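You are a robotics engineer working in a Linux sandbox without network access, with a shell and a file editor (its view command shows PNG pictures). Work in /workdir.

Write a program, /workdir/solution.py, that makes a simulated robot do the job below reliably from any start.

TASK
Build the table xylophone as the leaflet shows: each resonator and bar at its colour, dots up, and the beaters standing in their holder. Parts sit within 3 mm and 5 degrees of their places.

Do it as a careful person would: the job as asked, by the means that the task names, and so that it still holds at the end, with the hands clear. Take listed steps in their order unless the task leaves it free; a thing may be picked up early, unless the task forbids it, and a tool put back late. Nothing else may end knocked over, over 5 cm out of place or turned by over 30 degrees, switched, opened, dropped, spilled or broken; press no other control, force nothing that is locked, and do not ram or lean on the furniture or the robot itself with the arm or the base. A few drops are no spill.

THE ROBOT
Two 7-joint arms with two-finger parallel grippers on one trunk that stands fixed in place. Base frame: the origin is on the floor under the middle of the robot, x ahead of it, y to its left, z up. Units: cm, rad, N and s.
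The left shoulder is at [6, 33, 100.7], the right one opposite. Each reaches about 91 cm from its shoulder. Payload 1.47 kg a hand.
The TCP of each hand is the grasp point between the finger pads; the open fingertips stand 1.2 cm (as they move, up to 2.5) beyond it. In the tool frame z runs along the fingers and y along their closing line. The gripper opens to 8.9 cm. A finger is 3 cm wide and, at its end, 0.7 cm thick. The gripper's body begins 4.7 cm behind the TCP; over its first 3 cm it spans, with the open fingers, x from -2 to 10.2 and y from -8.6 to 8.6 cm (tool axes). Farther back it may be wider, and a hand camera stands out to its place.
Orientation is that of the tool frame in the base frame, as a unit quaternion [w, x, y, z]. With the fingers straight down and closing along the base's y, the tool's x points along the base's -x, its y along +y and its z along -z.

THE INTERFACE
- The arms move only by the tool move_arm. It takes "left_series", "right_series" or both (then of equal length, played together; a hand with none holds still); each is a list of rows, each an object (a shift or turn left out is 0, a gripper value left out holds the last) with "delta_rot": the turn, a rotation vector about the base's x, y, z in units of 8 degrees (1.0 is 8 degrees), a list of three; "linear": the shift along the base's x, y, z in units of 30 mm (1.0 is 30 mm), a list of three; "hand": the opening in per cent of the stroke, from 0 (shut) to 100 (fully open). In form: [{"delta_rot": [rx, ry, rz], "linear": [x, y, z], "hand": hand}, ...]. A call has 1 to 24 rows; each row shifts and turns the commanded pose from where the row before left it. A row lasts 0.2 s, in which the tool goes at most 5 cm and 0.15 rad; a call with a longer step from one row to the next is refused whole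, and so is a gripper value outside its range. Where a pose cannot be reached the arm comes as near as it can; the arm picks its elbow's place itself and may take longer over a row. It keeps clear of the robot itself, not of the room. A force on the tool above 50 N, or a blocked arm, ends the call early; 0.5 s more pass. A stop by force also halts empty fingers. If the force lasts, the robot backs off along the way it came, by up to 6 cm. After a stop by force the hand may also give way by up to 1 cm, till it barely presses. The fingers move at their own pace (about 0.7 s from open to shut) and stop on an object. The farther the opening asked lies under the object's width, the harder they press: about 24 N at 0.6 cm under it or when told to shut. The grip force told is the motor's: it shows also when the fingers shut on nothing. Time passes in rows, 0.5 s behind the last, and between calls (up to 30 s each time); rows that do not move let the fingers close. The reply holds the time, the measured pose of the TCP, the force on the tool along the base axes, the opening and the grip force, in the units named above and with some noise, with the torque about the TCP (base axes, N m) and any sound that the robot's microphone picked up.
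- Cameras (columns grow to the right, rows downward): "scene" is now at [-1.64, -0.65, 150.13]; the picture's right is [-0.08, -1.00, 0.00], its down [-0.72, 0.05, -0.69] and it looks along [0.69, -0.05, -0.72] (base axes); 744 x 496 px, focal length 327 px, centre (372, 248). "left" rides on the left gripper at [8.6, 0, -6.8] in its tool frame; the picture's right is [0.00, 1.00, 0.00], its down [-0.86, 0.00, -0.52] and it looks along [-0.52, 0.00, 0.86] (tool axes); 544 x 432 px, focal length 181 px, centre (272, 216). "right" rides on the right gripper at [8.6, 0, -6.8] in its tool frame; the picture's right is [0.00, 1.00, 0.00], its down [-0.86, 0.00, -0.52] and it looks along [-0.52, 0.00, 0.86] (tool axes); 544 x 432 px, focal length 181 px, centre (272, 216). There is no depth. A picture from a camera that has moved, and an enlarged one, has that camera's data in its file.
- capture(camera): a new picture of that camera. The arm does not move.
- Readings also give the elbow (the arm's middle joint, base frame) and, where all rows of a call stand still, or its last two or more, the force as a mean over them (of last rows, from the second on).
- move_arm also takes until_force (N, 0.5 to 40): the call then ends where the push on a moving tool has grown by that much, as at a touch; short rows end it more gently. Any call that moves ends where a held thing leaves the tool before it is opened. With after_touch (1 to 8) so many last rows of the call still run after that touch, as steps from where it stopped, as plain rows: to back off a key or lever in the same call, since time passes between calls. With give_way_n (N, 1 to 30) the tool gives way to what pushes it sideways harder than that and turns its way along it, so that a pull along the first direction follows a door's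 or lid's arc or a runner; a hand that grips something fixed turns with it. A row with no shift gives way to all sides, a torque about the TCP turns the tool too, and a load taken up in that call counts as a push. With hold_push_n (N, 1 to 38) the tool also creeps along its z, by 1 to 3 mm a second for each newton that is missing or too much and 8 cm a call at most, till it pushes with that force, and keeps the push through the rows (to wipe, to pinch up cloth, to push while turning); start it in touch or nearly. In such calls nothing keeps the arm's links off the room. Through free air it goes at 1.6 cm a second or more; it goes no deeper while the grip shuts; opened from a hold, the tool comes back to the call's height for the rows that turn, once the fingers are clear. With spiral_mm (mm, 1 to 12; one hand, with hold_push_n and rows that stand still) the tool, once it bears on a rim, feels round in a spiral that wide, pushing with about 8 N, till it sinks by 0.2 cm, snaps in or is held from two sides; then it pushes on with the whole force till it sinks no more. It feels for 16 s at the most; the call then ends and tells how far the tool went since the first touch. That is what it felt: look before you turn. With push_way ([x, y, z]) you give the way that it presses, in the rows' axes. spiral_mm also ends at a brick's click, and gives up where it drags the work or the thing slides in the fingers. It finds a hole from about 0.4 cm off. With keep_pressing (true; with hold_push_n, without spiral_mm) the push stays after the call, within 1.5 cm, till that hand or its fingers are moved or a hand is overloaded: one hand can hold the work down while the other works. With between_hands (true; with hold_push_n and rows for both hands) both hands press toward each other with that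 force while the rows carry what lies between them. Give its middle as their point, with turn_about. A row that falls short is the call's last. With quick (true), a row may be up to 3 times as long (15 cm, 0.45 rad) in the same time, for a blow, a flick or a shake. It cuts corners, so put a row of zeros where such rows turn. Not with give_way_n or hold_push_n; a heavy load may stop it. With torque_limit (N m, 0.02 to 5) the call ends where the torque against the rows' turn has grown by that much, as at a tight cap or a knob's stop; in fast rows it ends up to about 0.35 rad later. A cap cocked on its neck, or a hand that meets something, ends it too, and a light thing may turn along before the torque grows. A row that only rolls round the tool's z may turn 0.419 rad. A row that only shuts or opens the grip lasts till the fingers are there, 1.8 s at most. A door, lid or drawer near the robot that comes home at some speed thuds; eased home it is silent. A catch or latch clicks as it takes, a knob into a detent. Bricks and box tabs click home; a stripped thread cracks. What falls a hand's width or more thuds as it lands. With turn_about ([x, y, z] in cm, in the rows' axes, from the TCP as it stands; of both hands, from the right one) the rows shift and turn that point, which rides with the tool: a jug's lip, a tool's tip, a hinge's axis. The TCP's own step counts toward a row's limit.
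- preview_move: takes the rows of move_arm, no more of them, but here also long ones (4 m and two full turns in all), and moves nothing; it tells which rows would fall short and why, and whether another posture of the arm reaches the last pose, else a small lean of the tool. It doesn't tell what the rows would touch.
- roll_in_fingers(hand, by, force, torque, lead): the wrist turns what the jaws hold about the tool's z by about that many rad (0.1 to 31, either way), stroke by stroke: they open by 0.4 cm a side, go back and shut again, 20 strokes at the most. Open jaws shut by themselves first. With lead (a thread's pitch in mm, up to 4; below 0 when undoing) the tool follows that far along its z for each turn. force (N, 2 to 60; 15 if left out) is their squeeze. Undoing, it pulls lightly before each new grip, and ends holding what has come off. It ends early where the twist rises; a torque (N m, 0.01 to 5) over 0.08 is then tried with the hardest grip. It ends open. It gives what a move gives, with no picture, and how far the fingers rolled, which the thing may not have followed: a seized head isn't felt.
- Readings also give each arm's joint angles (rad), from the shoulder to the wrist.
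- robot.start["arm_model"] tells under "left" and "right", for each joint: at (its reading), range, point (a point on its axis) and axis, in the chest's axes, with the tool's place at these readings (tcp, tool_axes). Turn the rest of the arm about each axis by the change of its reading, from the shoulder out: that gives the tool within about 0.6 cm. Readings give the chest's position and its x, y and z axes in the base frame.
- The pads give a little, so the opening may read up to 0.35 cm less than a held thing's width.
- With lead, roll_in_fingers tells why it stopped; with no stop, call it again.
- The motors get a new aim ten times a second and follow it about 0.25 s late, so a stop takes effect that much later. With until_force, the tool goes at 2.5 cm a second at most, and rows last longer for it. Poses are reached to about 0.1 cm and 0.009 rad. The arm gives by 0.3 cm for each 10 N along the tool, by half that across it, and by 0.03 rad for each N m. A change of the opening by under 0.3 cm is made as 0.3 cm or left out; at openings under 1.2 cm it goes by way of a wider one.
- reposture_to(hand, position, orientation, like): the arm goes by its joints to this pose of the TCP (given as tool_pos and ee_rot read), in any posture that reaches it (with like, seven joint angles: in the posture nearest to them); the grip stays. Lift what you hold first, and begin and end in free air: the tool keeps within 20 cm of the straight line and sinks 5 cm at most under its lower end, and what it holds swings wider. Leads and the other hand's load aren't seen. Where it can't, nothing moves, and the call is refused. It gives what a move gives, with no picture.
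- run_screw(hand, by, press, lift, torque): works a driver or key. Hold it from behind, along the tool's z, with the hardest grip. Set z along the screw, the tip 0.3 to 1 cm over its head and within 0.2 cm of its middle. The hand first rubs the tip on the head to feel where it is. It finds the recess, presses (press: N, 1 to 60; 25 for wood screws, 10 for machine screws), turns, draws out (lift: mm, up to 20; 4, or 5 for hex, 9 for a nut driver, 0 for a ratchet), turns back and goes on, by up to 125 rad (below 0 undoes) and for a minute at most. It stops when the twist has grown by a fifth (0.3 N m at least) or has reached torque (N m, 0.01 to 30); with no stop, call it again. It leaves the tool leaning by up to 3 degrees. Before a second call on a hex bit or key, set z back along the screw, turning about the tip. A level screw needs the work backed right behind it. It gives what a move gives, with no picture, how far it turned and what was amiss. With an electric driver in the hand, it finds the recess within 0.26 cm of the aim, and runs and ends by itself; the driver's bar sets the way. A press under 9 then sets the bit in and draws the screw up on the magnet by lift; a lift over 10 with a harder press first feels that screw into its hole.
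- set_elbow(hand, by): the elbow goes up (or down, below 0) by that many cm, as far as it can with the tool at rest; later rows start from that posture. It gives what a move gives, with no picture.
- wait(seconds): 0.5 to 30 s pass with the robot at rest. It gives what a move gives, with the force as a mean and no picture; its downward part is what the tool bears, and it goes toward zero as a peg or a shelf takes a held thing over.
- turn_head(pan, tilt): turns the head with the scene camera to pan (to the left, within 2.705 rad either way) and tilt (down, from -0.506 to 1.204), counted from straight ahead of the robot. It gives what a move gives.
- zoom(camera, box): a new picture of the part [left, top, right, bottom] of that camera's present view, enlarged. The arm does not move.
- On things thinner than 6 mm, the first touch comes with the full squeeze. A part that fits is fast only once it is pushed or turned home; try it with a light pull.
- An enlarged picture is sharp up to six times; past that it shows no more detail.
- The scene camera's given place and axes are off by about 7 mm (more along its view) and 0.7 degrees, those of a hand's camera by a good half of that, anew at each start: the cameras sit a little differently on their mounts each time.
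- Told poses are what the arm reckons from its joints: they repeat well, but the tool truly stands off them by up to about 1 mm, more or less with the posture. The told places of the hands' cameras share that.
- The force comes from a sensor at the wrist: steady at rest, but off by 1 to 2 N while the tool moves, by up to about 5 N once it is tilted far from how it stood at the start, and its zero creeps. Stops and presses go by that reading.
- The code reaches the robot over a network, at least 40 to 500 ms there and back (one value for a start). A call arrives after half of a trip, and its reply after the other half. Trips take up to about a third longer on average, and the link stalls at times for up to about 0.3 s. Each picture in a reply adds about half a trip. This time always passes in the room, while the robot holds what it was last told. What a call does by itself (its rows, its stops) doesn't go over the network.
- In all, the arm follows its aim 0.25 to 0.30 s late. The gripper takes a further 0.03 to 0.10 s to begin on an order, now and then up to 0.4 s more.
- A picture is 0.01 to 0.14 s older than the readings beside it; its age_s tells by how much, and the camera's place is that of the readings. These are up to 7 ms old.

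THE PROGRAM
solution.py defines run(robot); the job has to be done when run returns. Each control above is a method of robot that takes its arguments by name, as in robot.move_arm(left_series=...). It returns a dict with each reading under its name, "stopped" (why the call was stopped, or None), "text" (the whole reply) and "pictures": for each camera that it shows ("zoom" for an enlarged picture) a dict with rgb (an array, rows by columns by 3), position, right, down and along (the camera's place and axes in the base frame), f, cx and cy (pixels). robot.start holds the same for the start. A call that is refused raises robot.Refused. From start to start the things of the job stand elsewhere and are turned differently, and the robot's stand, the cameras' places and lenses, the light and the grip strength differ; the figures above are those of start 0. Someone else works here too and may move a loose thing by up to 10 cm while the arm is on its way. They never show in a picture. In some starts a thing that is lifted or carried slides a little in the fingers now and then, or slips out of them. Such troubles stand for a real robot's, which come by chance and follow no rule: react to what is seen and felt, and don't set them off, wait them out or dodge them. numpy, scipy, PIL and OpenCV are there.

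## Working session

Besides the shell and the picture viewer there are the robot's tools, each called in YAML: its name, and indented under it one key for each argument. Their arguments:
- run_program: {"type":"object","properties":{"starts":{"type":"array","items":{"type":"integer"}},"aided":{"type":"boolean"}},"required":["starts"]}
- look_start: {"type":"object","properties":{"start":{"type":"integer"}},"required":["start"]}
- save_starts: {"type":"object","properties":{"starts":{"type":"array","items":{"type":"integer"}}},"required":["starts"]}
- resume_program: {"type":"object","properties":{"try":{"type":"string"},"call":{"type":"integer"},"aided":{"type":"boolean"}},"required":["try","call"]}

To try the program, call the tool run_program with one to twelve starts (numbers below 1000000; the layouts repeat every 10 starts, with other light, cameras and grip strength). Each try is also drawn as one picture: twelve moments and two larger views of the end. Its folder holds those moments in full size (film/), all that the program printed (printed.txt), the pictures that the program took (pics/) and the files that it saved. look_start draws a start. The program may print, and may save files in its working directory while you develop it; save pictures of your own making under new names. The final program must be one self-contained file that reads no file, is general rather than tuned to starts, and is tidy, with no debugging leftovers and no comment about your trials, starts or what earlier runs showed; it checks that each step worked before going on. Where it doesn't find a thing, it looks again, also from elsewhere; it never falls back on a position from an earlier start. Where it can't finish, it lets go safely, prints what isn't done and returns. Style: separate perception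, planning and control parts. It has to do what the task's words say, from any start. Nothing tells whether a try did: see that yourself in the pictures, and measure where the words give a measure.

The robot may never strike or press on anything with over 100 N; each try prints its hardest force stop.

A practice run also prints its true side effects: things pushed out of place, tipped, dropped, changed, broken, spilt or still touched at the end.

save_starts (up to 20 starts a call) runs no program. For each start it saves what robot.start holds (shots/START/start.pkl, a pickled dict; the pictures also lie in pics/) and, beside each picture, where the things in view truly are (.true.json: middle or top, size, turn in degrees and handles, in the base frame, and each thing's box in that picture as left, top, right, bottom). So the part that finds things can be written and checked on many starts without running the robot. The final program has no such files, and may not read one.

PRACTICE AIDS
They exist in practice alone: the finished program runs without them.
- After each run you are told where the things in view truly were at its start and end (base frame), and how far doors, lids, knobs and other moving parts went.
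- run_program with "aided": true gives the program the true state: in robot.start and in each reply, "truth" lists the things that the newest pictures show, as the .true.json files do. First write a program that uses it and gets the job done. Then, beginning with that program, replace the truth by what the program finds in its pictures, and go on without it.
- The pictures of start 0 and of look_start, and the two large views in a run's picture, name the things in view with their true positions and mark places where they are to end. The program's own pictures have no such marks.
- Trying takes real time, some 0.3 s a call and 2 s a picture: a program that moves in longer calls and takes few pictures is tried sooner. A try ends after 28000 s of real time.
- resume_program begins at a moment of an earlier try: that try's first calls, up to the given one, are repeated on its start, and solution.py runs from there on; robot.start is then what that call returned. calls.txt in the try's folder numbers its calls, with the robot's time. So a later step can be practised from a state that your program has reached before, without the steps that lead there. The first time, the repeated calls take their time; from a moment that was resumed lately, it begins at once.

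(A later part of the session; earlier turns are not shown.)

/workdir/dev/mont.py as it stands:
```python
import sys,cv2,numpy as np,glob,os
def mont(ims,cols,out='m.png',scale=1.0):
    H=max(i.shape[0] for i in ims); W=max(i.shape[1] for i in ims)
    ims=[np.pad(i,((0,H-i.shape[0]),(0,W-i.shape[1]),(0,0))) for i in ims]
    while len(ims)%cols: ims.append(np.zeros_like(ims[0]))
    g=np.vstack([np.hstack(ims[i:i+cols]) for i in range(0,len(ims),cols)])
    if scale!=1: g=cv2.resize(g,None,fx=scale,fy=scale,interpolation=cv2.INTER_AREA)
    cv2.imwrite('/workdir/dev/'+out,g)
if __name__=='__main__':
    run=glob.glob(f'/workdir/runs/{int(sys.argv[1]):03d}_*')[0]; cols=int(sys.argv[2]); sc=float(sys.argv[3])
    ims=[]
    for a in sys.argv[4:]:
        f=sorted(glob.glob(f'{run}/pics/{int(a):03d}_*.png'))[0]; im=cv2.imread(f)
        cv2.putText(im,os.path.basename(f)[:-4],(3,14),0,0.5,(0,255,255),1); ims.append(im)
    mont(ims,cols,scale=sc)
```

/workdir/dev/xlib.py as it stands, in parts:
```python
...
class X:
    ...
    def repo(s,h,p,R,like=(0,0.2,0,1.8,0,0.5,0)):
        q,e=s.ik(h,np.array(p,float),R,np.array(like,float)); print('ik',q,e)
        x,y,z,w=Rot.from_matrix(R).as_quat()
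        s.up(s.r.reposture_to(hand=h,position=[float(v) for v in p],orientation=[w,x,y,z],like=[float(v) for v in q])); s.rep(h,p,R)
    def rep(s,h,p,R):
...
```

View /workdir/dev/m.png

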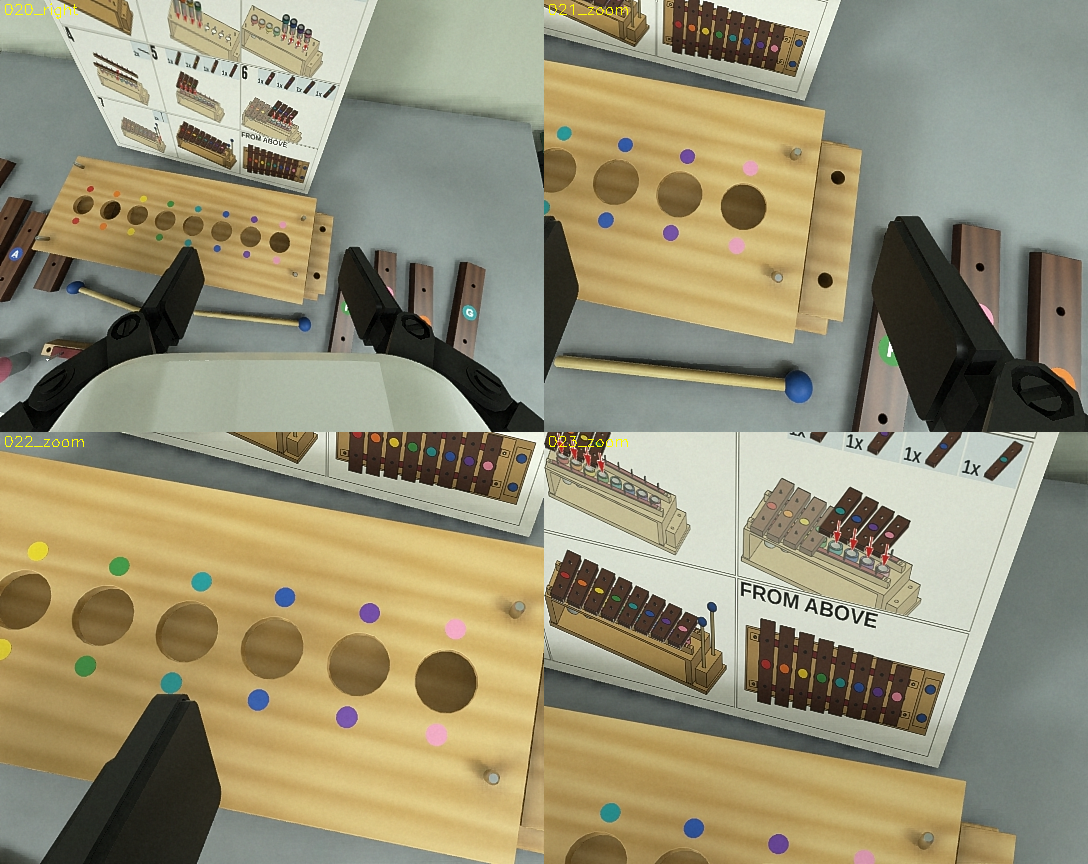

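run_program:
  starts: [0]

```text
start 0: the program ran to its end; ended at 151 s after 106 calls; force stops 0; side effects: none; picture: runs/005_start0/film.png
truly, at the start (base frame, cm): xylophone frame middle [81.9, 0.4, 79.4], turned -91.0 degrees; pin rail middle [53.0, -5.2, 76.0], turned -92.0 degrees; pin rail middle [60.4, 3.5, 76.0], turned -87.0 degrees; red resonator middle [58.8, -32.7, 78.1], turned 87.0 degrees; red dot bar middle [77.4, 26.3, 74.7], turned -92.0 degrees; orange resonator middle [55.8, 32.3, 77.6], turned 85.0 degrees; orange dot bar middle [73.3, -38.4, 74.7], turned -93.0 degrees; yellow resonator middle [56.7, -43.7, 77.2], turned 75.0 degrees; yellow dot bar middle [73.2, 39.3, 74.7], turned -90.0 degrees; green resonator middle [69.9, 52.3, 77.1], turned 105.0 degrees; green dot bar middle [73.6, -25.8, 74.7], turned -95.0 degrees; teal resonator middle [60.0, -24.1, 76.7], turned 120.0 degrees; teal dot bar middle [76.2, -46.1, 74.7], turned -104.0 degrees; blue resonator middle [60.6, 40.2, 76.4], turned 91.0 degrees; blue dot bar middle [72.4, 34.0, 74.7], turned -94.0 degrees; purple resonator middle [53.6, -32.7, 76.2], turned 93.0 degrees
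truly, at the end (base frame, cm): xylophone frame middle [81.9, 0.4, 79.4], turned -91.0 degrees; pin rail middle [53.0, -5.2, 76.0], turned -92.0 degrees; pin rail middle [60.4, 3.5, 76.0], turned -87.0 degrees; red resonator middle [58.8, -32.7, 78.1], turned 87.0 degrees; red dot bar middle [77.4, 26.3, 74.7], turned -92.0 degrees; orange resonator middle [55.8, 32.3, 77.6], turned 85.0 degrees; orange dot bar middle [73.3, -38.4, 74.7], turned -93.0 degrees; yellow resonator middle [56.7, -43.7, 77.2], turned 75.0 degrees; yellow dot bar middle [73.2, 39.3, 74.7], turned -90.0 degrees; green resonator middle [69.9, 52.3, 77.1], turned 105.0 degrees; green dot bar middle [73.6, -25.8, 74.7], turned -95.0 degrees; teal resonator middle [60.0, -24.1, 76.7], turned 120.0 degrees; teal dot bar middle [76.2, -46.1, 74.7], turned -104.0 degrees; blue resonator middle [60.6, 40.2, 76.4], turned 91.0 degrees; blue dot bar middle [72.4, 34.0, 74.7], turned -94.0 degrees; purple resonator middle [53.6, -32.7, 76.2], turned 93.0 degrees
 88.] err [-0.08 -0.04 -0.05] [ 0.    -0.001  0.   ] q [-2.244, 0.072, 2.625, 2.611, -2.431, 0.548, 2.676] F [0.5, 1.3, 0.3] w 3.16 
grip 0.7 0.71 0.1
left t 129.5 to [51. 19. 88.] err [0.05 0.02 0.02] [-0.115 -0.229 -0.229] q [-2.115, -0.152, 2.398, 2.169, 0.136, 0.86, 0.197] F [0.2, -0.1, 0.1] w 0.71 
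left t 131.0 to [51.  19.  77.6] err [ 0.03 -0.03  0.  ] [0.115 0.344 0.344] q [-2.22, -0.407, 2.527, 2.218, 0.396, 0.628, 0.023] F [-0.8, -0.5, -0.9] w 0.71 
left t 133.6 to [51. 19. 75.] err [ 0.   -0.03  1.5 ] [0.115 0.229 0.229] q [-2.229, -0.433, 2.541, 2.22, 0.428, 0.606, 0.0] F [-0.3, -0.1, -0.2] w 0.71 stopped in row 10 (left hand): the force on the tool changed by as much as was asked; the commanded pose now lies on the row's line, as far along as the tool got
left t 135.3 to [51. 19. 88.] err [0.   0.02 0.02] [ 0.229 -0.229 -0.229] q [-2.091, -0.154, 2.375, 2.171, 0.136, 0.862, 0.197] F [-0.1, -0.2, -0.2] w 0.71 
left t 137.4 to [51. 19. 88.] err [0.03 0.02 0.05] [-0.23  -0.028 -0.343] q [-2.164, 0.061, 2.414, 2.505, -2.007, 0.218, 2.166] F [0.6, 0.8, 0.1] w 0.71 
left t 139.1 to [51.  19.  77.6] err [-0.04  0.01 -0.02] [0.318 0.078 0.132] q [-2.286, -0.311, 2.642, 2.402, -2.59, 0.302, 2.981] F [0.1, 1.4, 0.0] w 0.71 
left t 141.3 to [51. 19. 75.] err [-0.02  0.04  1.85] [0.318 0.078 0.132] q [-2.297, -0.333, 2.656, 2.396, -2.609, 0.316, 3.014] F [0.3, 1.5, 0.7] w 0.68 stopped in row 8 (left hand): the force on the tool changed by as much as was asked; the commanded pose now lies on the row's line, as far along as the tool got
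left t 142.9 to [51. 19. 88.] err [-0.03  0.01 -0.1 ] [-0.15   0.078  0.062] q [-2.101, 0.061, 2.356, 2.508, -1.993, 0.232, 2.159] F [0.3, 0.9, -0.4] w 0.71 
left t 144.2 to [51. 19. 88.] err [0.03 0.02 0.15] [-0.298 -0.101 -0.172] q [-1.99, 0.094, 2.363, 2.615, -2.431, 0.56, 2.649] F [0.2, 1.6, 0.1] w 0.71 
left t 146.5 to [51.  19.  77.6] err [ 0.08  0.03 -0.05] [ 0.198 -0.101  0.115] q [-2.414, -0.309, 2.868, 2.564, -2.611, 0.764, 3.058] F [0.3, 1.6, 0.6] w 0.71 
left t 149.2 to [51. 19. 75.] err [0.1  0.03 1.58] [ 0.256 -0.257  0.015] q [-2.506, -0.339, 2.962, 2.559, -2.616, 0.801, 3.053] F [0.0, 1.8, 0.6] w 0.71 stopped in row 10 (left hand): the force on the tool changed by as much as was asked; the commanded pose now lies on the row's line, as far along as the tool got
left t 150.7 to [51. 19. 88.] err [-0.14 -0.01  0.02] [0.   0.51 0.  ] q [-2.267, 0.075, 2.642, 2.609, -2.423, 0.532, 2.663] F [0.1, 1.9, 0.2] w 0.71
```

```bash
cd /workdir/dev; grep -E "75\.\]|^grip" ../runs/005_start0/printed.txt | cut -c1-175; head -16 ../runs/005_start0/printed.txt | cut -c1-175; python3 - <<'E'
import pickle,cv2
from mont import mont
L=pickle.load(open('../runs/005_start0/log.pkl','rb'))
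print([(i,l['tag']) for i,l in enumerate(L)])
ims=[l['pic']['rgb'][:,:,::-1].copy() for l in L if l['tag']=='grip'][1:]+[l['pic']['rgb'][:,:,::-1].copy() for l in L if l['tag']=='own'][1::2]
mont(ims,3)
E
```

```text
grip 8.9 8.87 0.1
grip 4.5 4.5 0.0
grip 3.2 3.16 0.1
grip 0.7 0.78 0.1
grip 4.5 4.43 0.0
left t 83.4 to [51. 19. 75.] err [ 0.01 -0.01  1.43] [0.    0.    0.115] q [-0.621, 0.592, 0.927, 2.192, -0.75, 0.714, 0.829] F [0.3, -0.1, 0.1] w 4.43 stopped in row 11 (left
left t 90.8 to [51. 19. 75.] err [ 0.03 -0.09  1.76] [ 0.256 -0.178 -0.018] q [-2.26, -0.344, 2.628, 2.395, -2.625, 0.319, 3.042] F [0.4, 0.7, 0.5] w 4.43 stopped in row 8 (le
left t 98.1 to [51. 19. 75.] err [0.03 0.03 1.5 ] [0.099 0.098 0.057] q [-2.506, -0.339, 2.958, 2.557, -2.616, 0.796, 3.056] F [0.1, 1.9, 0.8] w 4.43 stopped in row 10 (left h
grip 3.2 3.16 0.0
left t 108.9 to [51. 19. 75.] err [ 0.06 -0.05  1.5 ] [-0.115  0.458 -0.229] q [-2.203, -0.445, 2.512, 2.213, 0.463, 0.616, -0.031] F [-0.6, -0.5, 0.2] w 3.16 stopped in row 1
left t 116.3 to [51. 19. 75.] err [-0.08  0.08  1.86] [-0.194  0.333  0.168] q [-2.274, -0.337, 2.635, 2.395, -2.632, 0.307, 3.047] F [0.1, 1.1, 0.4] w 3.16 stopped in row 7 (
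left t 124.0 to [51. 19. 75.] err [ 0.02 -0.01  1.59] [-0.057 -0.257  0.099] q [-2.475, -0.34, 2.932, 2.56, -2.621, 0.803, 3.072] F [0.1, 1.2, 0.7] w 3.16 stopped in row 9 (le
grip 0.7 0.71 0.1
left t 133.6 to [51. 19. 75.] err [ 0.   -0.03  1.5 ] [0.115 0.229 0.229] q [-2.229, -0.433, 2.541, 2.22, 0.428, 0.606, 0.0] F [-0.3, -0.1, -0.2] w 0.71 stopped in row 10 (lef
left t 141.3 to [51. 19. 75.] err [-0.02  0.04  1.85] [0.318 0.078 0.132] q [-2.297, -0.333, 2.656, 2.396, -2.609, 0.316, 3.014] F [0.3, 1.5, 0.7] w 0.68 stopped in row 8 (lef
left t 149.2 to [51. 19. 75.] err [0.1  0.03 1.58] [ 0.256 -0.257  0.015] q [-2.506, -0.339, 2.962, 2.559, -2.616, 0.801, 3.053] F [0.0, 1.8, 0.6] w 0.71 stopped in row 10 (le
ik [-0.    -0.368  0.     2.598 -0.     0.126 -0.   ] 0.00019754230645617986
left t 3.8 to [ 55  33 103] err [-0.05 -0.02 -0.04] [ 0.194 -0.028 -0.168] q [0.007, -0.368, -0.009, 2.599, -0.014, 0.126, 0.009] F [0.3, 1.2, 0.1] w 8.87 
ik [-0.    -0.368  0.     2.598 -0.     0.126  0.   ] 0.0001976035889068515
right t 7.4 to [ 55 -33 103] err [ 0.    0.01 -0.04] [-0.106 -0.134 -0.044] q [0.003, -0.368, -0.005, 2.601, -0.016, 0.122, 0.012] F [0.6, -0.8, -0.2] w 8.87 
left t 11.1 to [80. 17. 91.] err [ 0.06 -0.06  0.1 ] [ 0.    -0.028  0.   ] q [-0.016, 0.703, 0.267, 1.517, -1.082, 0.29, 1.073] F [0.4, 1.0, 0.2] w 8.87 
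left t 14.5 to [80.  2. 91.] err [ 0.02  0.12 -0.09] [-0.047  0.119 -0.058] q [0.223, 0.857, 0.154, 1.304, -1.391, 0.117, 1.328] F [0.2, 1.0, 0.5] w 8.87 
left t 18.0 to [70. 14. 90.] err [ 0.   -0.17  0.  ] [-0.172  0.035  0.027] q [0.494, 0.468, -0.091, 1.904, -1.915, 0.62, 2.356] F [0.1, 1.9, 0.6] w 8.87 
left t 21.3 to [76. 26. 93.] err [0.01 0.09 0.02] [ 0.117 -0.352  0.236] q [-0.337, 1.168, 0.712, 0.614, -3.079, -0.897, 2.126] F [0.4, 0.8, 0.3] w 8.87 
left t 24.8 to [ 55.  33. 103.] err [ 0.05  0.   -0.13] [-0.062 -0.028 -0.15 ] q [-0.798, -0.143, 0.661, 2.051, -2.752, -0.445, 2.749] F [-0.4, 1.6, 0.2] w 8.87 
right t 28.4 to [ 80. -17.  91.] err [-0.04 -0.14  0.14] [-0.044 -0.028  0.106] q [-0.019, 0.698, 0.265, 1.524, -1.082, 0.284, 1.075] F [0.5, -0.6, -0.2] w 8.87 
right t 32.0 to [80. -2. 91.] err [ 0.02  0.03 -0.15] [-0.001  0.113 -0.095] q [0.23, 0.859, 0.148, 1.3, -1.384, 0.119, 1.33] F [0.1, -1.1, 0.0] w 8.87 
right t 35.6 to [ 70. -14.  90.] err [0.04 0.04 0.03] [ 0.255 -0.073  0.043] q [0.457, 0.464, -0.052, 1.908, -1.93, 0.63, 2.358] F [0.7, -0.8, -0.8] w 8.87 
right t 39.1 to [ 76. -26.  93.] err [-0.03 -0.06  0.01] [-0.478 -0.277 -0.097] q [-0.335, 1.166, 0.71, 0.613, -3.082, -0.901, 2.124] F [-0.5, -1.3, 0.4] w 8.87 
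right t 42.7 to [ 55. -33. 103.] err [0.01 0.04 0.02] [ 0.256 -0.028 -0.018] q [-0.846, -0.154, 0.7, 2.053, -2.716, -0.454, 2.719] F [0.3, -0.7, -0.3] w 8.87 
left t 45.7 to [52. 10. 83.] err [-0.05  0.05  0.  ] [0.    0.078 0.   ] q [-1.642, -0.435, 2.082, 2.265, -2.068, 0.051, 2.67] F [0.3, 0.9, 0.1] w 8.87 
left t 49.6 to [52. -6. 83.] err [0.02 0.06 0.06] [0.    0.078 0.   ] q [-1.7, -0.559, 2.412, 2.058, -1.094, 0.25, 1.913] F [0.2, 0.8, 0.1] w 8.87 
[(0, 'frame'), (1, 'frame'), (2, 'frame'), (3, 'frame'), (4, 'frame'), (5, 'frame'), (6, 'frame'), (7, 'frame'), (8, 'frame'), (9, 'frame'), (10, 'frame'), (11, 'frame'), (12, 'frame'), (13, 'frame'), (14, 'frame'), (15, 'frame'), (16, 'frame'), (17, 'frame'), (18, 'frame'), (19, 'frame'), (20, 'frame'), (21, 'frame'), (22, 'frame'), (23, 'frame'), (24, 'rail'), (25, 'rail'), (26, 'rail'), (27, 'rail'), (28, 'rail'), (29, 'rail'), (30, 'rail'), (31, 'rail'), (32, 'rail'), (33, 'grip'), (34, 'grip'), (35, 'own'), (36, 'grip'), (37, 'own'), (38, 'grip'), (39, 'own'), (40, 'grip'), (41, 'own')]
```

View /workdir/dev/m.png

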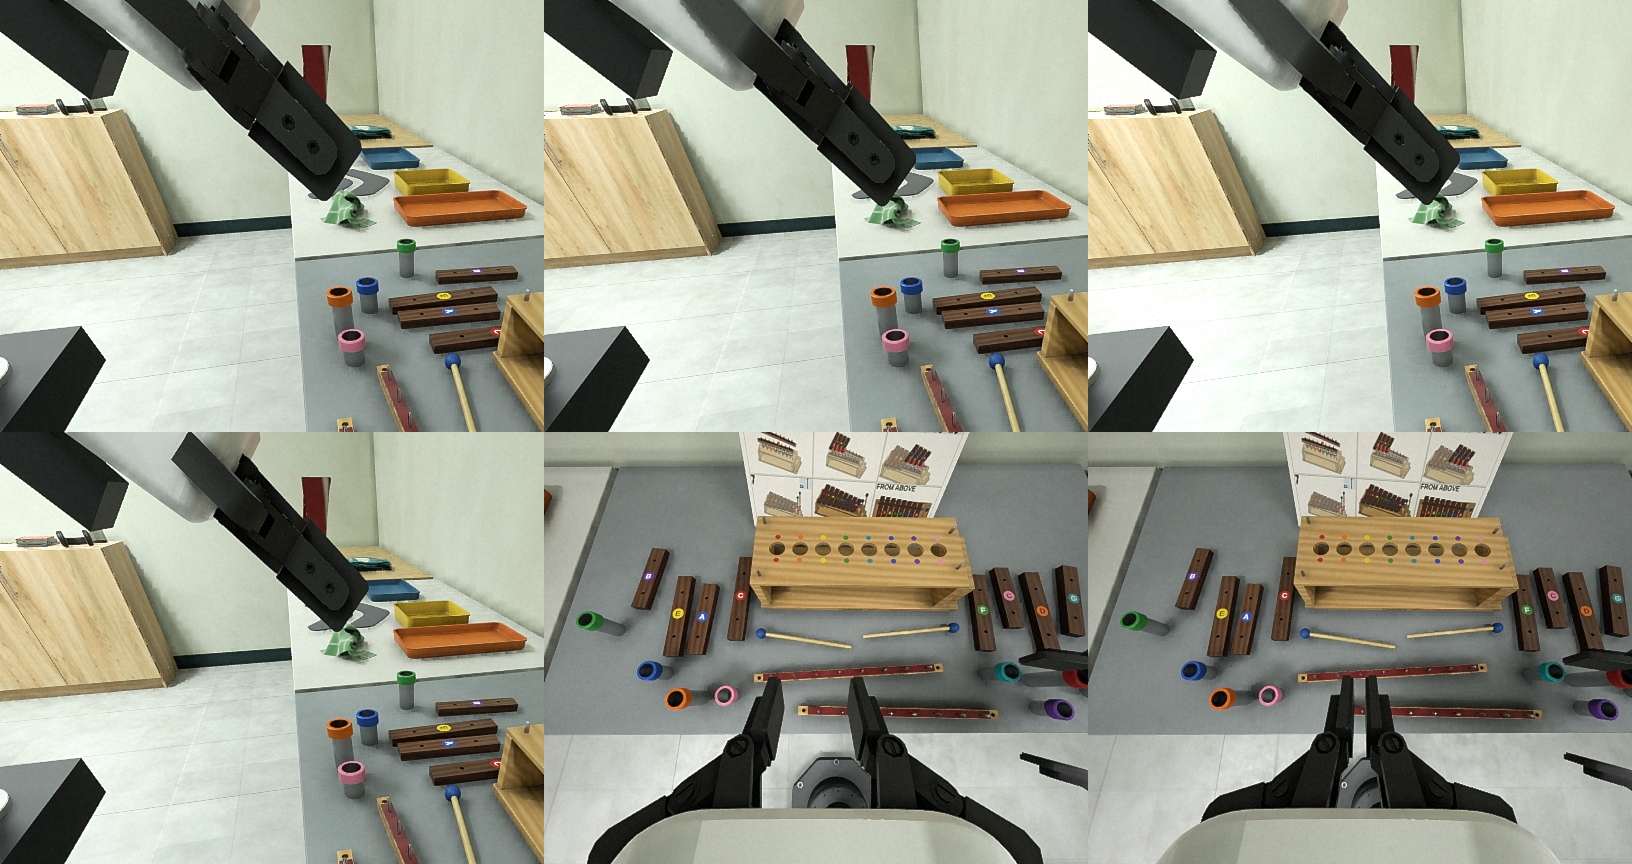

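```bash
cd /workdir/dev && cat > meas.py <<'E'
import numpy as np, cv2, pickle
from scipy.spatial.transform import Rotation as Rot
from scipy.optimize import least_squares
np.set_printoptions(precision=3,suppress=True,linewidth=170)
class V:
    def __init__(s,l):
        p=l['pic']; s.cam=l['cam']; s.rgb=p['rgb']; s.p0=np.array(p['position'],float)
        R=np.c_[p['right'],p['down'],p['along']]; u,_,vt=np.linalg.svd(R); s.R0=u@vt
        s.f=p['f']; s.c=np.array([p['cx'],p['cy']])-0.5; s.fix(np.zeros(6)); s.read=l.get('read')
        s.img=cv2.GaussianBlur(s.rgb.astype(np.float32),(0,0),0.8)
    def fix(s,d):
        s.p=s.p0+s.R0@d[:3]; s.R=s.R0@Rot.from_rotvec(d[3:]).as_matrix()
    def pr(s,P):
        q=(np.asarray(P)-s.p)@s.R; return s.f*q[...,:2]/q[...,2:]+s.c
    def ray(s,uv):
        uv=np.asarray(uv,float); d=np.concatenate([(uv-s.c)/s.f,np.ones(uv.shape[:-1]+(1,))],-1)@s.R.T; return d
    def at(s,uv,z):
        d=s.ray(uv); return s.p+d*((z-s.p[2])/d[...,2])[...,None]
    def ortho(s,x0,x1,y0,y1,z,res=0.02,T=None):
        xs=np.arange(x1,x0,-res); ys=np.arange(y1,y0,-res)
        P=np.stack(np.broadcast_arrays(xs[:,None],ys[None,:],z),-1)
        if T is not None: P=P@T[0].T+T[1]
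        uv=s.pr(P).astype(np.float32); return cv2.remap(s.rgb,uv[...,0],uv[...,1],cv2.INTER_CUBIC)
def edges(v,P,Tn,rng):
    uv=v.pr(P); t=v.pr(P+Tn*0.01)-uv; t/=np.linalg.norm(t,axis=1)[:,None]; n=np.c_[t[:,1],-t[:,0]]
    s=np.arange(-rng-1,rng+1.01,0.5); q=(uv[:,None]+s[None,:,None]*n[:,None]).astype(np.float32)
    pr=cv2.remap(v.img,q[...,0],q[...,1],cv2.INTER_LINEAR,borderMode=cv2.BORDER_REPLICATE)
    g=np.linalg.norm(pr[:,2:]-pr[:,:-2],axis=2); k=g[:,1:-1].argmax(1)+1; i=np.arange(len(P))
    a,b,c=g[i,k-1],g[i,k],g[i,k+1]; off=s[k+1]+0.25*(a-c)/np.minimum(a-2*b+c,-1e-6)
    H,W=v.img.shape[:2]; ok=(uv[:,0]>rng+2)&(uv[:,0]<W-rng-3)&(uv[:,1]>rng+2)&(uv[:,1]<H-rng-3)&(b>=a)&(b>=c)&(((P-v.p)@v.R[:,2])>1)
    return uv+off[:,None]*n,n,b*ok,pr
def circ(c,r,n=24):
    a=np.arange(n)*2*np.pi/n; return np.array(c)+r*np.c_[np.cos(a),np.sin(a),0*a],np.c_[-np.sin(a),np.cos(a),0*a]
def line(a,b,n=12):
    a=np.array(a,float);b=np.array(b,float); return a+(b-a)*((np.arange(n)+.5)/n)[:,None],np.tile((b-a)/np.linalg.norm(b-a),(n,1))
def Rz(a): return Rot.from_euler('z',a).as_matrix()
def load(*runs):
    import glob
    return [V(l) for r in runs for l in pickle.load(open(glob.glob(f'/workdir/runs/{r:03d}_*')[0]+'/log.pkl','rb'))]
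E
cat > b1.py <<'E'
from meas import *
Vs=load(4,5)
Vs=[v for v in Vs if v.cam!='scene']
# colour blobs -> dots
obs=[]
def model(g):
    x,y,z,a,p,d=g; k=np.repeat(np.arange(8),2); s=np.tile([1,-1],8)
    return np.c_[s*d,(3.5-k)*p,0*k]@Rz(a).T+[x,y,z]
g=np.array([81.9,2.4,83.1,np.radians(-1),4.2,2.4])
from mont import mont
ims=[]
for i in (0,1,12,14,23,26):
    v=Vs[i]; im=v.rgb[:,:,::-1].copy()
    for u in v.pr(model(g)): cv2.circle(im,tuple(int(round(a)) for a in u),2,(0,0,0),-1)
    ims.append(im)
mont(ims,3,scale=0.8)
E
python3 b1.py
```

```text
(no output)
```

View /workdir/dev/m.png

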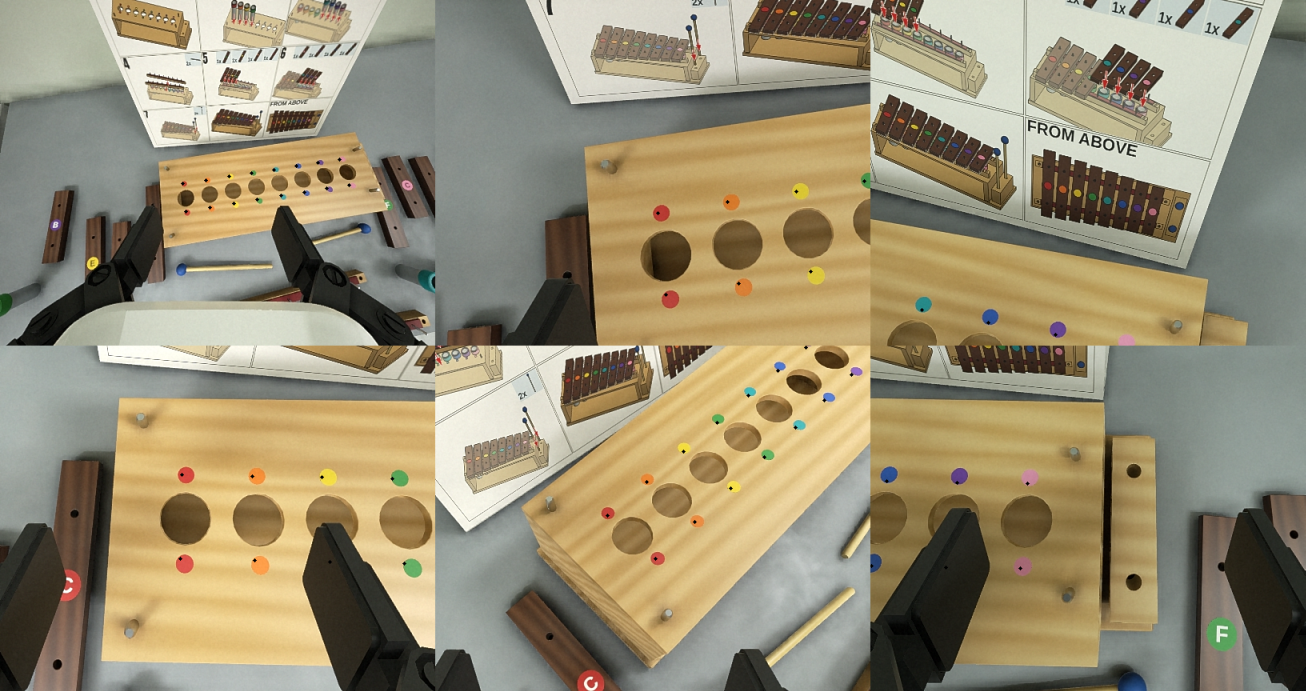

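```bash
cd /workdir/dev && cat > b2.py <<'E'
from meas import *
Vs=[v for v in load(4,5) if v.cam!='scene']
def model(g):
    x,y,z,a,p,d=g[:6]; k=np.repeat(np.arange(8),2); s=np.tile([1,-1],8)
    return np.c_[s*d,(3.5-k)*p,0*k]@Rz(a).T+[x,y,z]
g=np.array([81.9,2.4,83.1,np.radians(-1),4.2,2.4])
def dot(v,c):
    uv=v.pr(c); H,W=v.rgb.shape[:2]
    if not(15<uv[0]<W-15 and 15<uv[1]<H-15) or v.f/np.linalg.norm(c-v.p)<12: return
    o=v.ortho(c[0]-1.2,c[0]+1.2,c[1]-1.2,c[1]+1.2,c[2],0.04).astype(np.float32)
    if (o.max(2)<45).mean()>0.01: return
    ch=o/o.sum(2,keepdims=True); d=np.linalg.norm(ch-np.median(ch.reshape(-1,3),0),axis=2); d=cv2.GaussianBlur(d,(0,0),1)
    m=(d>0.5*np.percentile(d,93)).astype(np.uint8); n,lab,st,ce=cv2.connectedComponentsWithStats(m)
    k=lab[30,30]
    if k==0 or not 350<st[k,4]<650: return
    c=np.array([c[0]+1.2-ce[k][1]*0.04,c[1]+1.2-ce[k][0]*0.04,c[2]]); r=0.5
    for it in range(2):
        P,T=circ(c,r); e,n,w,_=edges(v,P,T,3); Q=v.at(e,c[2])[w>0]
        if len(Q)<20: return
        f=least_squares(lambda x:np.hypot(Q[:,0]-x[0],Q[:,1]-x[1])-x[2],[c[0],c[1],r],loss='soft_l1',f_scale=0.01); c[:2]=f.x[:2]; r=f.x[2]
    if np.std(f.fun)>0.03: return
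    return v.pr(c),r
obs=[]
for i,v in enumerate(Vs):
    for k,c in enumerate(model(g)):
        r=dot(v,c.copy())
        if r: obs.append((i,k,r[0],r[1]))
print(len(obs),np.median([o[3] for o in obs]))
keys=sorted({tuple(np.round(Vs[o[0]].p0,0)) for o in obs})
def res(x,per=False):
    D=model(x); out=[]
    for i in {o[0] for o in obs}:
        v=Vs[i]; d=(x[6:12] if v.cam=='left' else x[12:18]).copy()
        if per: d=d+x[18+6*keys.index(tuple(np.round(v.p0,0))):][:6]
        v.fix(d)
    for i,k,uv,r in obs:
        v=Vs[i]; out.append((v.pr(D[k])-uv)/v.f*np.linalg.norm(D[k]-v.p)*10)
    out=np.ravel(out)
    if per: out=np.r_[out,(x[18:].reshape(-1,6)*[1,1,1,40,40,40]).ravel()]
    return out
f=least_squares(res,np.r_[g,np.zeros(12)],loss='soft_l1',f_scale=0.2)
print(f.x[:6],np.degrees(f.x[3]),'\nL',f.x[6:9],np.degrees(f.x[9:12]),'\nR',f.x[12:15],np.degrees(f.x[15:18]),'rms mm',np.std(f.fun))
f=least_squares(res,np.r_[f.x,np.zeros(6*len(keys))],loss='soft_l1',f_scale=0.2,args=(True,))
print(f.x[:6],np.degrees(f.x[3]),'\nL',f.x[6:9],np.degrees(f.x[9:12]),'\nR',f.x[12:15],np.degrees(f.x[15:18]),'rms mm',np.std(f.fun[:2*len(obs)]))
for k,d in zip(keys,f.x[18:].reshape(-1,6)): print(np.array(k),d[:3],np.degrees(d[3:]))
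pickle.dump((f.x,keys),open('ba.pkl','wb'))
E
python3 b2.py
```

```text
134 0.4989538054607166
[81.954  2.14  83.56  -0.02   4.197  2.501] -1.1652810573177161 
L [ 0.188 -0.282 -0.213] [ 0.049 -0.434  0.335] 
R [ 0.054  0.098 -0.316] [-0.156  0.102 -0.04 ] rms mm 0.18374429357419267
[81.906  2.188 83.537 -0.021  4.193  2.496] -1.1988081396754702 
L [ 0.11  -0.346 -0.162] [-0.257 -0.298  0.345] 
R [-0.005  0.219 -0.25 ] [-0.01   0.055  0.056] rms mm 0.04026776021603568
[ 68. -13. 101.] [-0.028  0.014  0.015] [-0.005  0.011 -0.001]
[ 68.  13. 101.] [-0.029 -0.028 -0.01 ] [-0.003 -0.024  0.004]
[ 76. -26. 104.] [0.011 0.032 0.019] [ 0.067 -0.091  0.051]
[ 76.  26. 104.] [ 0.023 -0.017  0.021] [ 0.018  0.077 -0.018]
[ 79. -12. 109.] [ 0.01  -0.033 -0.001] [-0.024  0.03   0.013]
[ 79.  -2. 102.] [ 0.021 -0.009  0.003] [-0.001  0.01  -0.042]
[ 79.   2. 102.] [ 0.007  0.036 -0.015] [-0.031 -0.028  0.008]
[ 79.  12. 109.] [-0.     0.004 -0.001] [ 0.06  -0.029 -0.009]
[ 81. -17. 102.] [-0.014 -0.003 -0.035] [-0.036  0.036 -0.021]
[ 81.  17. 102.] [-0.     0.005  0.004] [-0.043  0.007  0.016]/workdir/dev/b2.py:12: RuntimeWarning: invalid value encountered in divide
  ch=o/o.sum(2,keepdims=True); d=np.linalg.norm(ch-np.median(ch.reshape(-1,3),0),axis=2); d=cv2.GaussianBlur(d,(0,0),1)
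```

```bash
cd /workdir/dev && cat >> meas.py <<'E'
def cyl(v,a,b,r,n=6):
    a=np.array(a,float);b=np.array(b,float); t=(b-a)/np.linalg.norm(b-a); d=v.p-a; d-=t*(d@t); L=np.linalg.norm(d); d/=L; s=np.cross(t,d); k=r/L
    return [line(a+r*(k*d+sg*np.sqrt(1-k*k)*s),b+r*(k*d+sg*np.sqrt(1-k*k)*s),n) for sg in(1,-1)]
def sph(v,c,r,n=24):
    d=v.p-c; L=np.linalg.norm(d); d=d/L; a=np.cross(d,[0,1,0.1]); a/=np.linalg.norm(a); b=np.cross(d,a); t=np.arange(n)*2*np.pi/n; k=r/L
    return c+r*k*d+r*np.sqrt(1-k*k)*(np.outer(np.cos(t),a)+np.outer(np.sin(t),b)),np.outer(-np.sin(t),a)+np.outer(np.cos(t),b)
def cat(L): return np.vstack([l[0] for l in L]),np.vstack([l[1] for l in L])
def fit(Vs,model,x,rngs=(0.25,0.15,0.08,0.05),name='',minw=6):
    x=np.array(x,float); x0=x.copy()
    for rg in rngs:
        M=[]
        for v in Vs:
            P,T=model(x,v); dist=np.linalg.norm(P.mean(0)-v.p); e,n,w,pr=edges(v,P,T,int(max(2,round(rg*v.f/dist))))
            ok=(w>minw); M.append((e,n,ok,dist/v.f*10))
        def res(x): return np.r_[np.concatenate([(((v.pr(model(x,v)[0])-e)*n).sum(1)*s)[ok] for v,(e,n,ok,s) in zip(Vs,M)]),0.01*(x-x0)]
        f=least_squares(res,x,loss='cauchy',f_scale=rg*2); x=f.x
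    print(name,x,'n',len(f.fun),'inl',(abs(f.fun)<0.15).mean().round(2)); return x
def calibrated(*runs):
    Vs=[v for v in load(*runs) if v.cam!='scene']; x,keys=pickle.load(open('/workdir/dev/ba.pkl','rb'))
    for v in Vs:
        d=(x[6:12] if v.cam=='left' else x[12:18]).copy(); k=tuple(np.round(v.p0,0))
        if k in keys: d+=x[18+6*keys.index(k):][:6]
        v.fix(d); v.good=k in keys
    return Vs,x
def show(v,PT):
    im=cv2.resize(v.rgb[:,:,::-1],None,fx=1,fy=1).copy()
    for u in v.pr(PT[0]):
        if abs(u).max()<5000: cv2.circle(im,tuple(int(round(a*16)) for a in u),12,(0,255,0),-1,cv2.LINE_AA,4)
    return im
E
cat > b3.py <<'E'
from meas import *
from mont import mont
A,g=calibrated(4,5); Vs=[v for v in A if v.good and v.f>200]
R=Rz(g[3]); t=g[:3]
class W:
    def __init__(s,v): s.p=(v.p-t)@R
def fr(L):
    P,T=cat(L); return P@R.T+t,T@R.T
fit(Vs,lambda x,v:fr([circ([x[0],x[1]+(3.5-k)*g[4],x[2]],x[3]) for k in range(8)]),[0,0,0,1.42],name='holes')
fit(Vs,lambda x,v:fr([line([x[0],-18,0],[x[0],18,0],40),line([x[1],-18,0],[x[1],18,0],40),line([-7,x[2],0],[7,x[2],0],20),line([-7,x[3],0],[7,x[3],0],20)]),[7.6,-7.6,19,-19],name='deck',rngs=(.5,.2,.1,.05))
ims=[]
for i in (14,26,20,32):
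    v=A[i]
    for z in (0,): 
        y0=11 if v.cam=='left' else -24
        ims.append(v.ortho(-9,9,y0,y0+13,z,0.03,(R,t))[:,:,::-1].copy())
        for yy in range(y0,y0+13): cv2.line(ims[-1],(int((y0+13-yy)/0.03),0),(int((y0+13-yy)/0.03),6),(0,0,255))
mont(ims,4)
E
python3 b3.py
```

```text
holes [-0.017 -0.001 -0.024  1.473] n 2507 inl 0.59
deck [  7.354  -7.388  18.957 -18.954] n 1189 inl 0.62
```

View /workdir/dev/m.png

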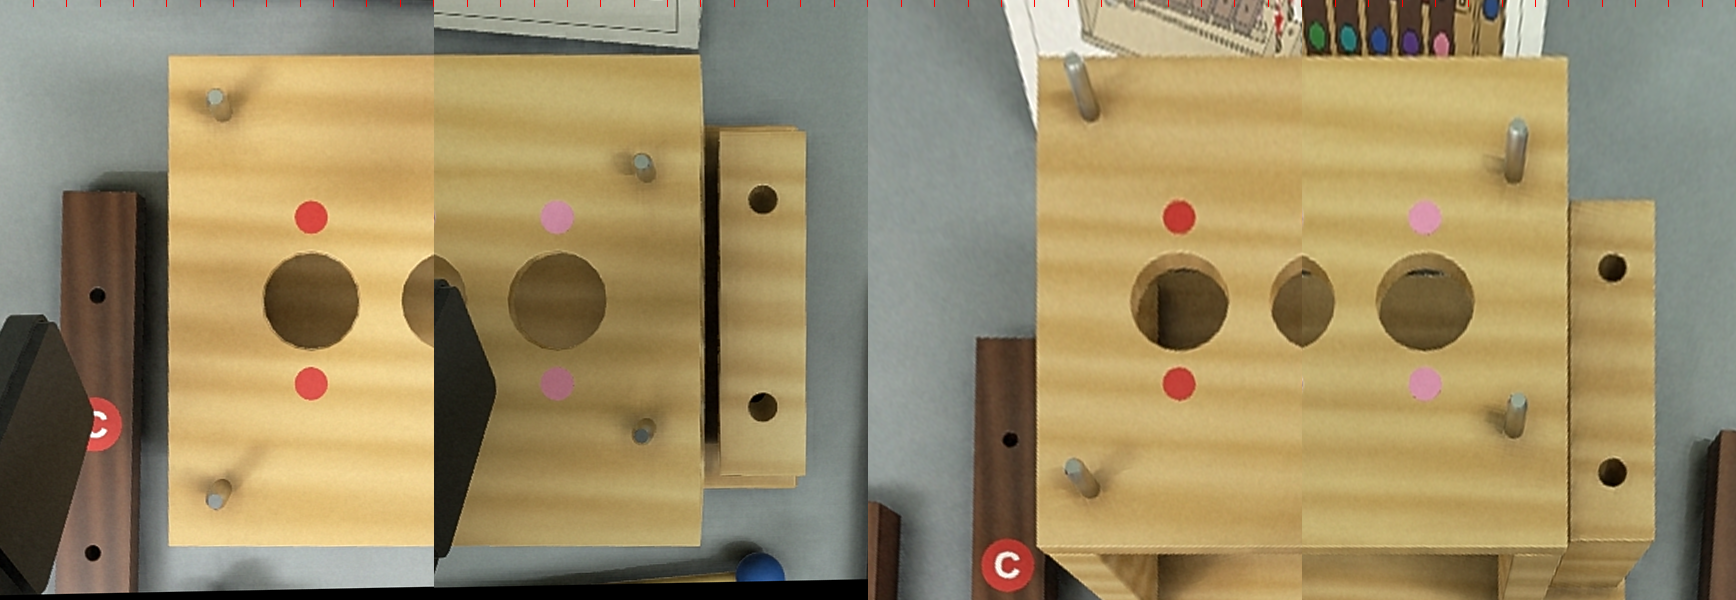

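```bash
cd /workdir/dev && cat > b4.py <<'E'
from meas import *
from mont import mont
A,g=calibrated(4,5); Vs=[v for v in A if v.good and v.f>200]
R=Rz(g[3]); t=g[:3]
class W:
    def __init__(s,v,R=R,t=t): s.p=(v.p-t)@R
def fr(L,R=R,t=t):
    P,T=cat(L); return P@R.T+t,T@R.T
for x0,y0 in ((5.75,17.4),(-5.75,17.4),(3.85,-17.4),(-3.85,-17.4)):
    vs=[v for v in Vs if (v.cam=='left')==(y0>0)]
    fit(vs,lambda x,v:fr([circ([x[0],x[1],x[2]],x[3],12)]+cyl(W(v),[x[0],x[1],0.2],[x[0],x[1],1.0],x[4])),[x0,y0,1.25,0.22,0.3],name='post',rngs=(.15,.1,.06,.05))
vs=[A[i] for i in (26,32,29,35,10,11)]
# holder: triangulate from two rectified views
def tri(pairs):
    Am=0;b=0
    for v,P in pairs:
        d=P@R.T+t-v.p; d/=np.linalg.norm(d); M=np.eye(3)-np.outer(d,d); Am=Am+M; b=b+M@v.p
    return (np.linalg.solve(Am,b)-t)@R
h=tri([(A[26],np.array([9-199*.03,-11-(762-434)*.03,0])),(A[32],np.array([9-268*.03,-11-(1612-1302)*.03,0]))]); print(h)
x=fit(vs,lambda x,v:fr([circ([x[0],x[1],x[2]],x[3]),circ([x[4],x[1],x[2]],x[3]),line([-5,x[5],x[2]],[5,x[5],x[2]]),line([x[6],-20,x[2]],[x[6],-22.5,x[2]],4),line([x[7],-20,x[2]],[x[7],-22.5,x[2]],4)]),[3.6,h[1],h[2],0.5,-3.6,h[1]-1.5,6,-6],name='holder',rngs=(.4,.2,.1,.05))
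ims=[]
v=[v for v in A if not v.good and v.f>500]
print([(i,round(a.f)) for i,a in enumerate(A) if not a.good])
for i in (39,40,42,43,45,46): ims.append(A[i].rgb[:,:,::-1].copy())
mont(ims,3)
E
python3 b4.py
```

```text
post [ 5.654 17.35   1.278  0.204  0.293] n 137 inl 0.42
post [-5.648 17.357  1.281  0.198  0.31 ] n 98 inl 0.59
post [  3.834 -17.35    1.264   0.204   0.294] n 206 inl 0.44
post [ -3.833 -17.346   1.286   0.199   0.174] n 150 inl 0.48
[  3.612 -21.076  -2.994]
holder [  3.59  -21.075  -2.94    0.496  -3.602 -22.563   5.95   -5.993] n 297 inl 0.66
[(6, 181), (7, 544), (8, 544), (37, 181), (38, 544), (39, 544), (40, 181), (41, 544), (42, 544), (43, 181), (44, 544), (45, 544), (46, 181), (47, 363), (48, 181), (49, 363), (50, 181), (51, 363), (52, 181), (53, 363), (54, 181)]
```

View /workdir/dev/m.png

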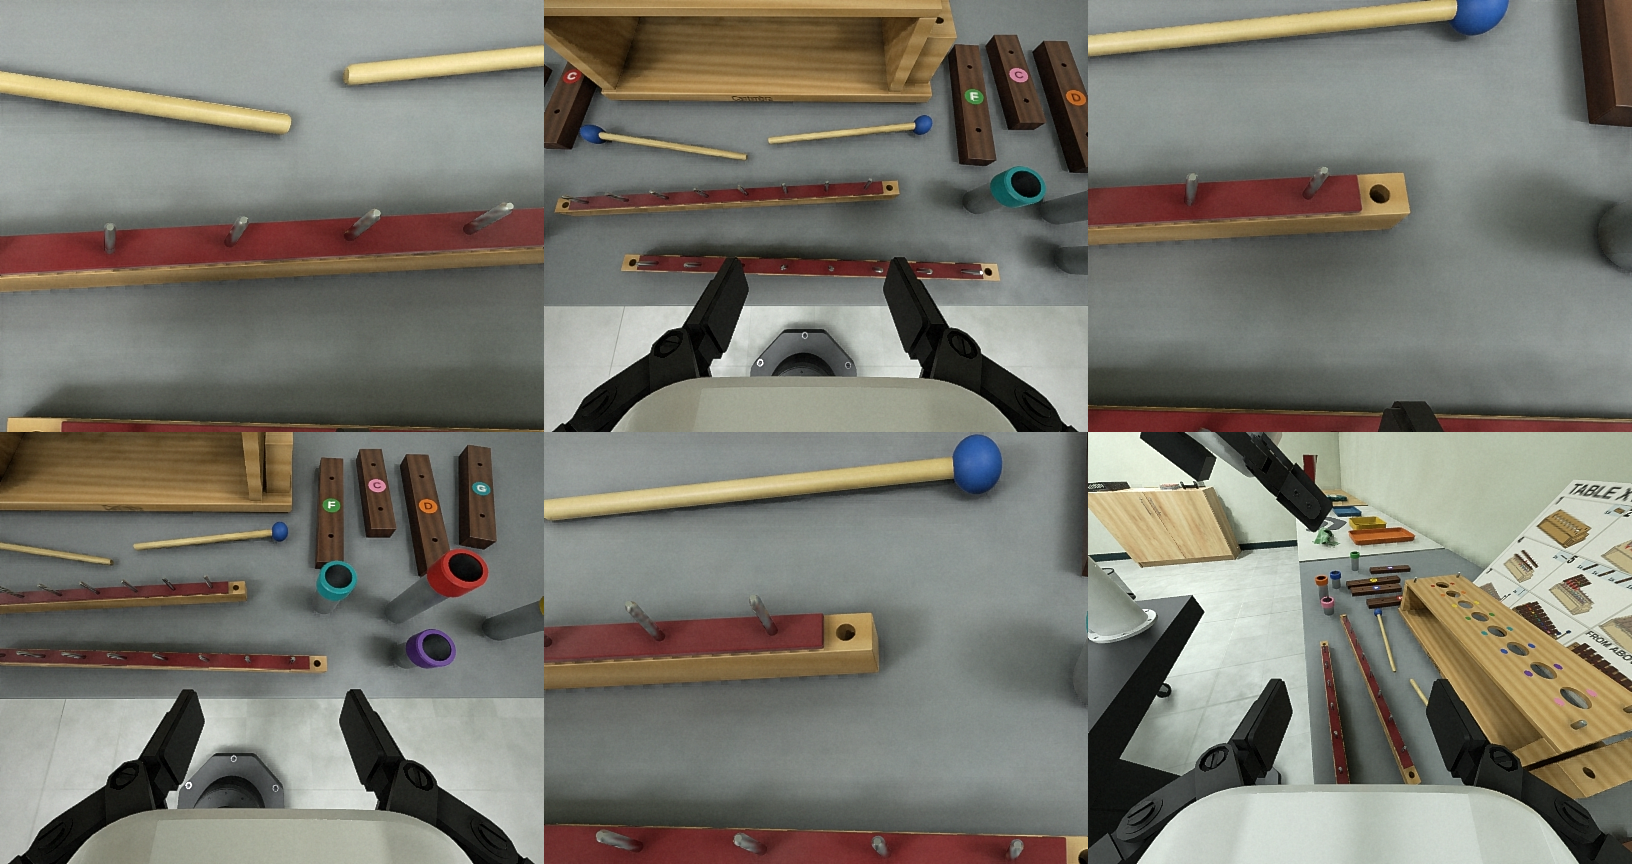

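```bash
cd /workdir/dev && cat > b5.py <<'E'
from meas import *
from mont import mont
A,g=calibrated(4,5); Vs=[A[i] for i in (7,8,38,39,41,42,44,45)]
def mk(x): return Rz(x[2]),np.array([x[0],x[1],0])
def railm(x,v):
    R,t=mk(x); z=x[3]; hw=x[4]; hy=x[5]
    L=[circ([0,s*hy,z],x[6],16) for s in(1,-1)]+[line([-hw,s*x[7],z],[hw,s*x[7],z],5) for s in(1,-1)]+[line([e*hw,s*16.6,z],[e*hw,s*18.2,z],5) for s in(1,-1) for e in (1,-1)]
    L+=[line([-.6,s*x[8],x[9]],[.6,s*x[8],x[9]],5) for s in(1,-1)]+[line([e*x[10],-16,x[9]],[e*x[10],16,x[9]],40) for e in (1,-1)]
    L+=[circ([0,(3.5-k)*x[11],x[12]],x[13],10) for k in range(8)]
    P,T=cat(L); return P@R.T+t,T@R.T
full=[A[i] for i in (6,37,40,43)]
x=[60.4,3.5,np.radians(3),76,0.8,17.42,0.4,18.4,16.3,76.2,0.7,4.206,78.1,0.13]
x3=fit(Vs+full,lambda y,v:railm(list(y)+x[4:],v),x[:4],rngs=(.6,.4,.2),name='rail0')
x=fit(Vs,railm,list(x3)+x[4:9]+[x3[3]+.2]+x[10:],rngs=(.2,.12,.08,.05),name='rail')
class W:
    def __init__(s,v,R,t): s.p=(v.p-t)@R
R,t=mk(x)
def pins(y,v):
    P,T=cat([c for k in range(8) for c in cyl(W(v,R,t),[0,(3.5-k)*y[0],76.5],[0,(3.5-k)*y[0],77.6],y[1],4)]); return P@R.T+t,T@R.T
fit(Vs,pins,[4.206,0.2],rngs=(.1,.05),name='pins')
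ims=[show(A[i],railm(x,A[i])) for i in (39,42,45)]
sc=[v for v in load(4) if v.cam=='scene'][0]
ims.append(cv2.resize(sc.rgb[0:288,60:422,::-1],(544,432)))
v=A[46]
d=v.ray(np.array([[112,43.],[235,95]]));print([v.p+a*(10-v.p[1])/a[1] for a in d])
mont(ims,2)
E
python3 b5.py
```

```text
rail0 [60.288  3.402  0.049 75.83 ] n 1258 inl 0.16
rail [60.38   3.421  0.049 75.722  0.803 17.415  0.362 18.406 16.3   75.687  0.784  4.21  78.03   0.136] n 500 inl 0.47
pins [4.209 0.14 ] n 136 inl 0.33
[array([ 45.109,  10.   , 102.241]), array([55.972, 10.   , 97.505])]
```

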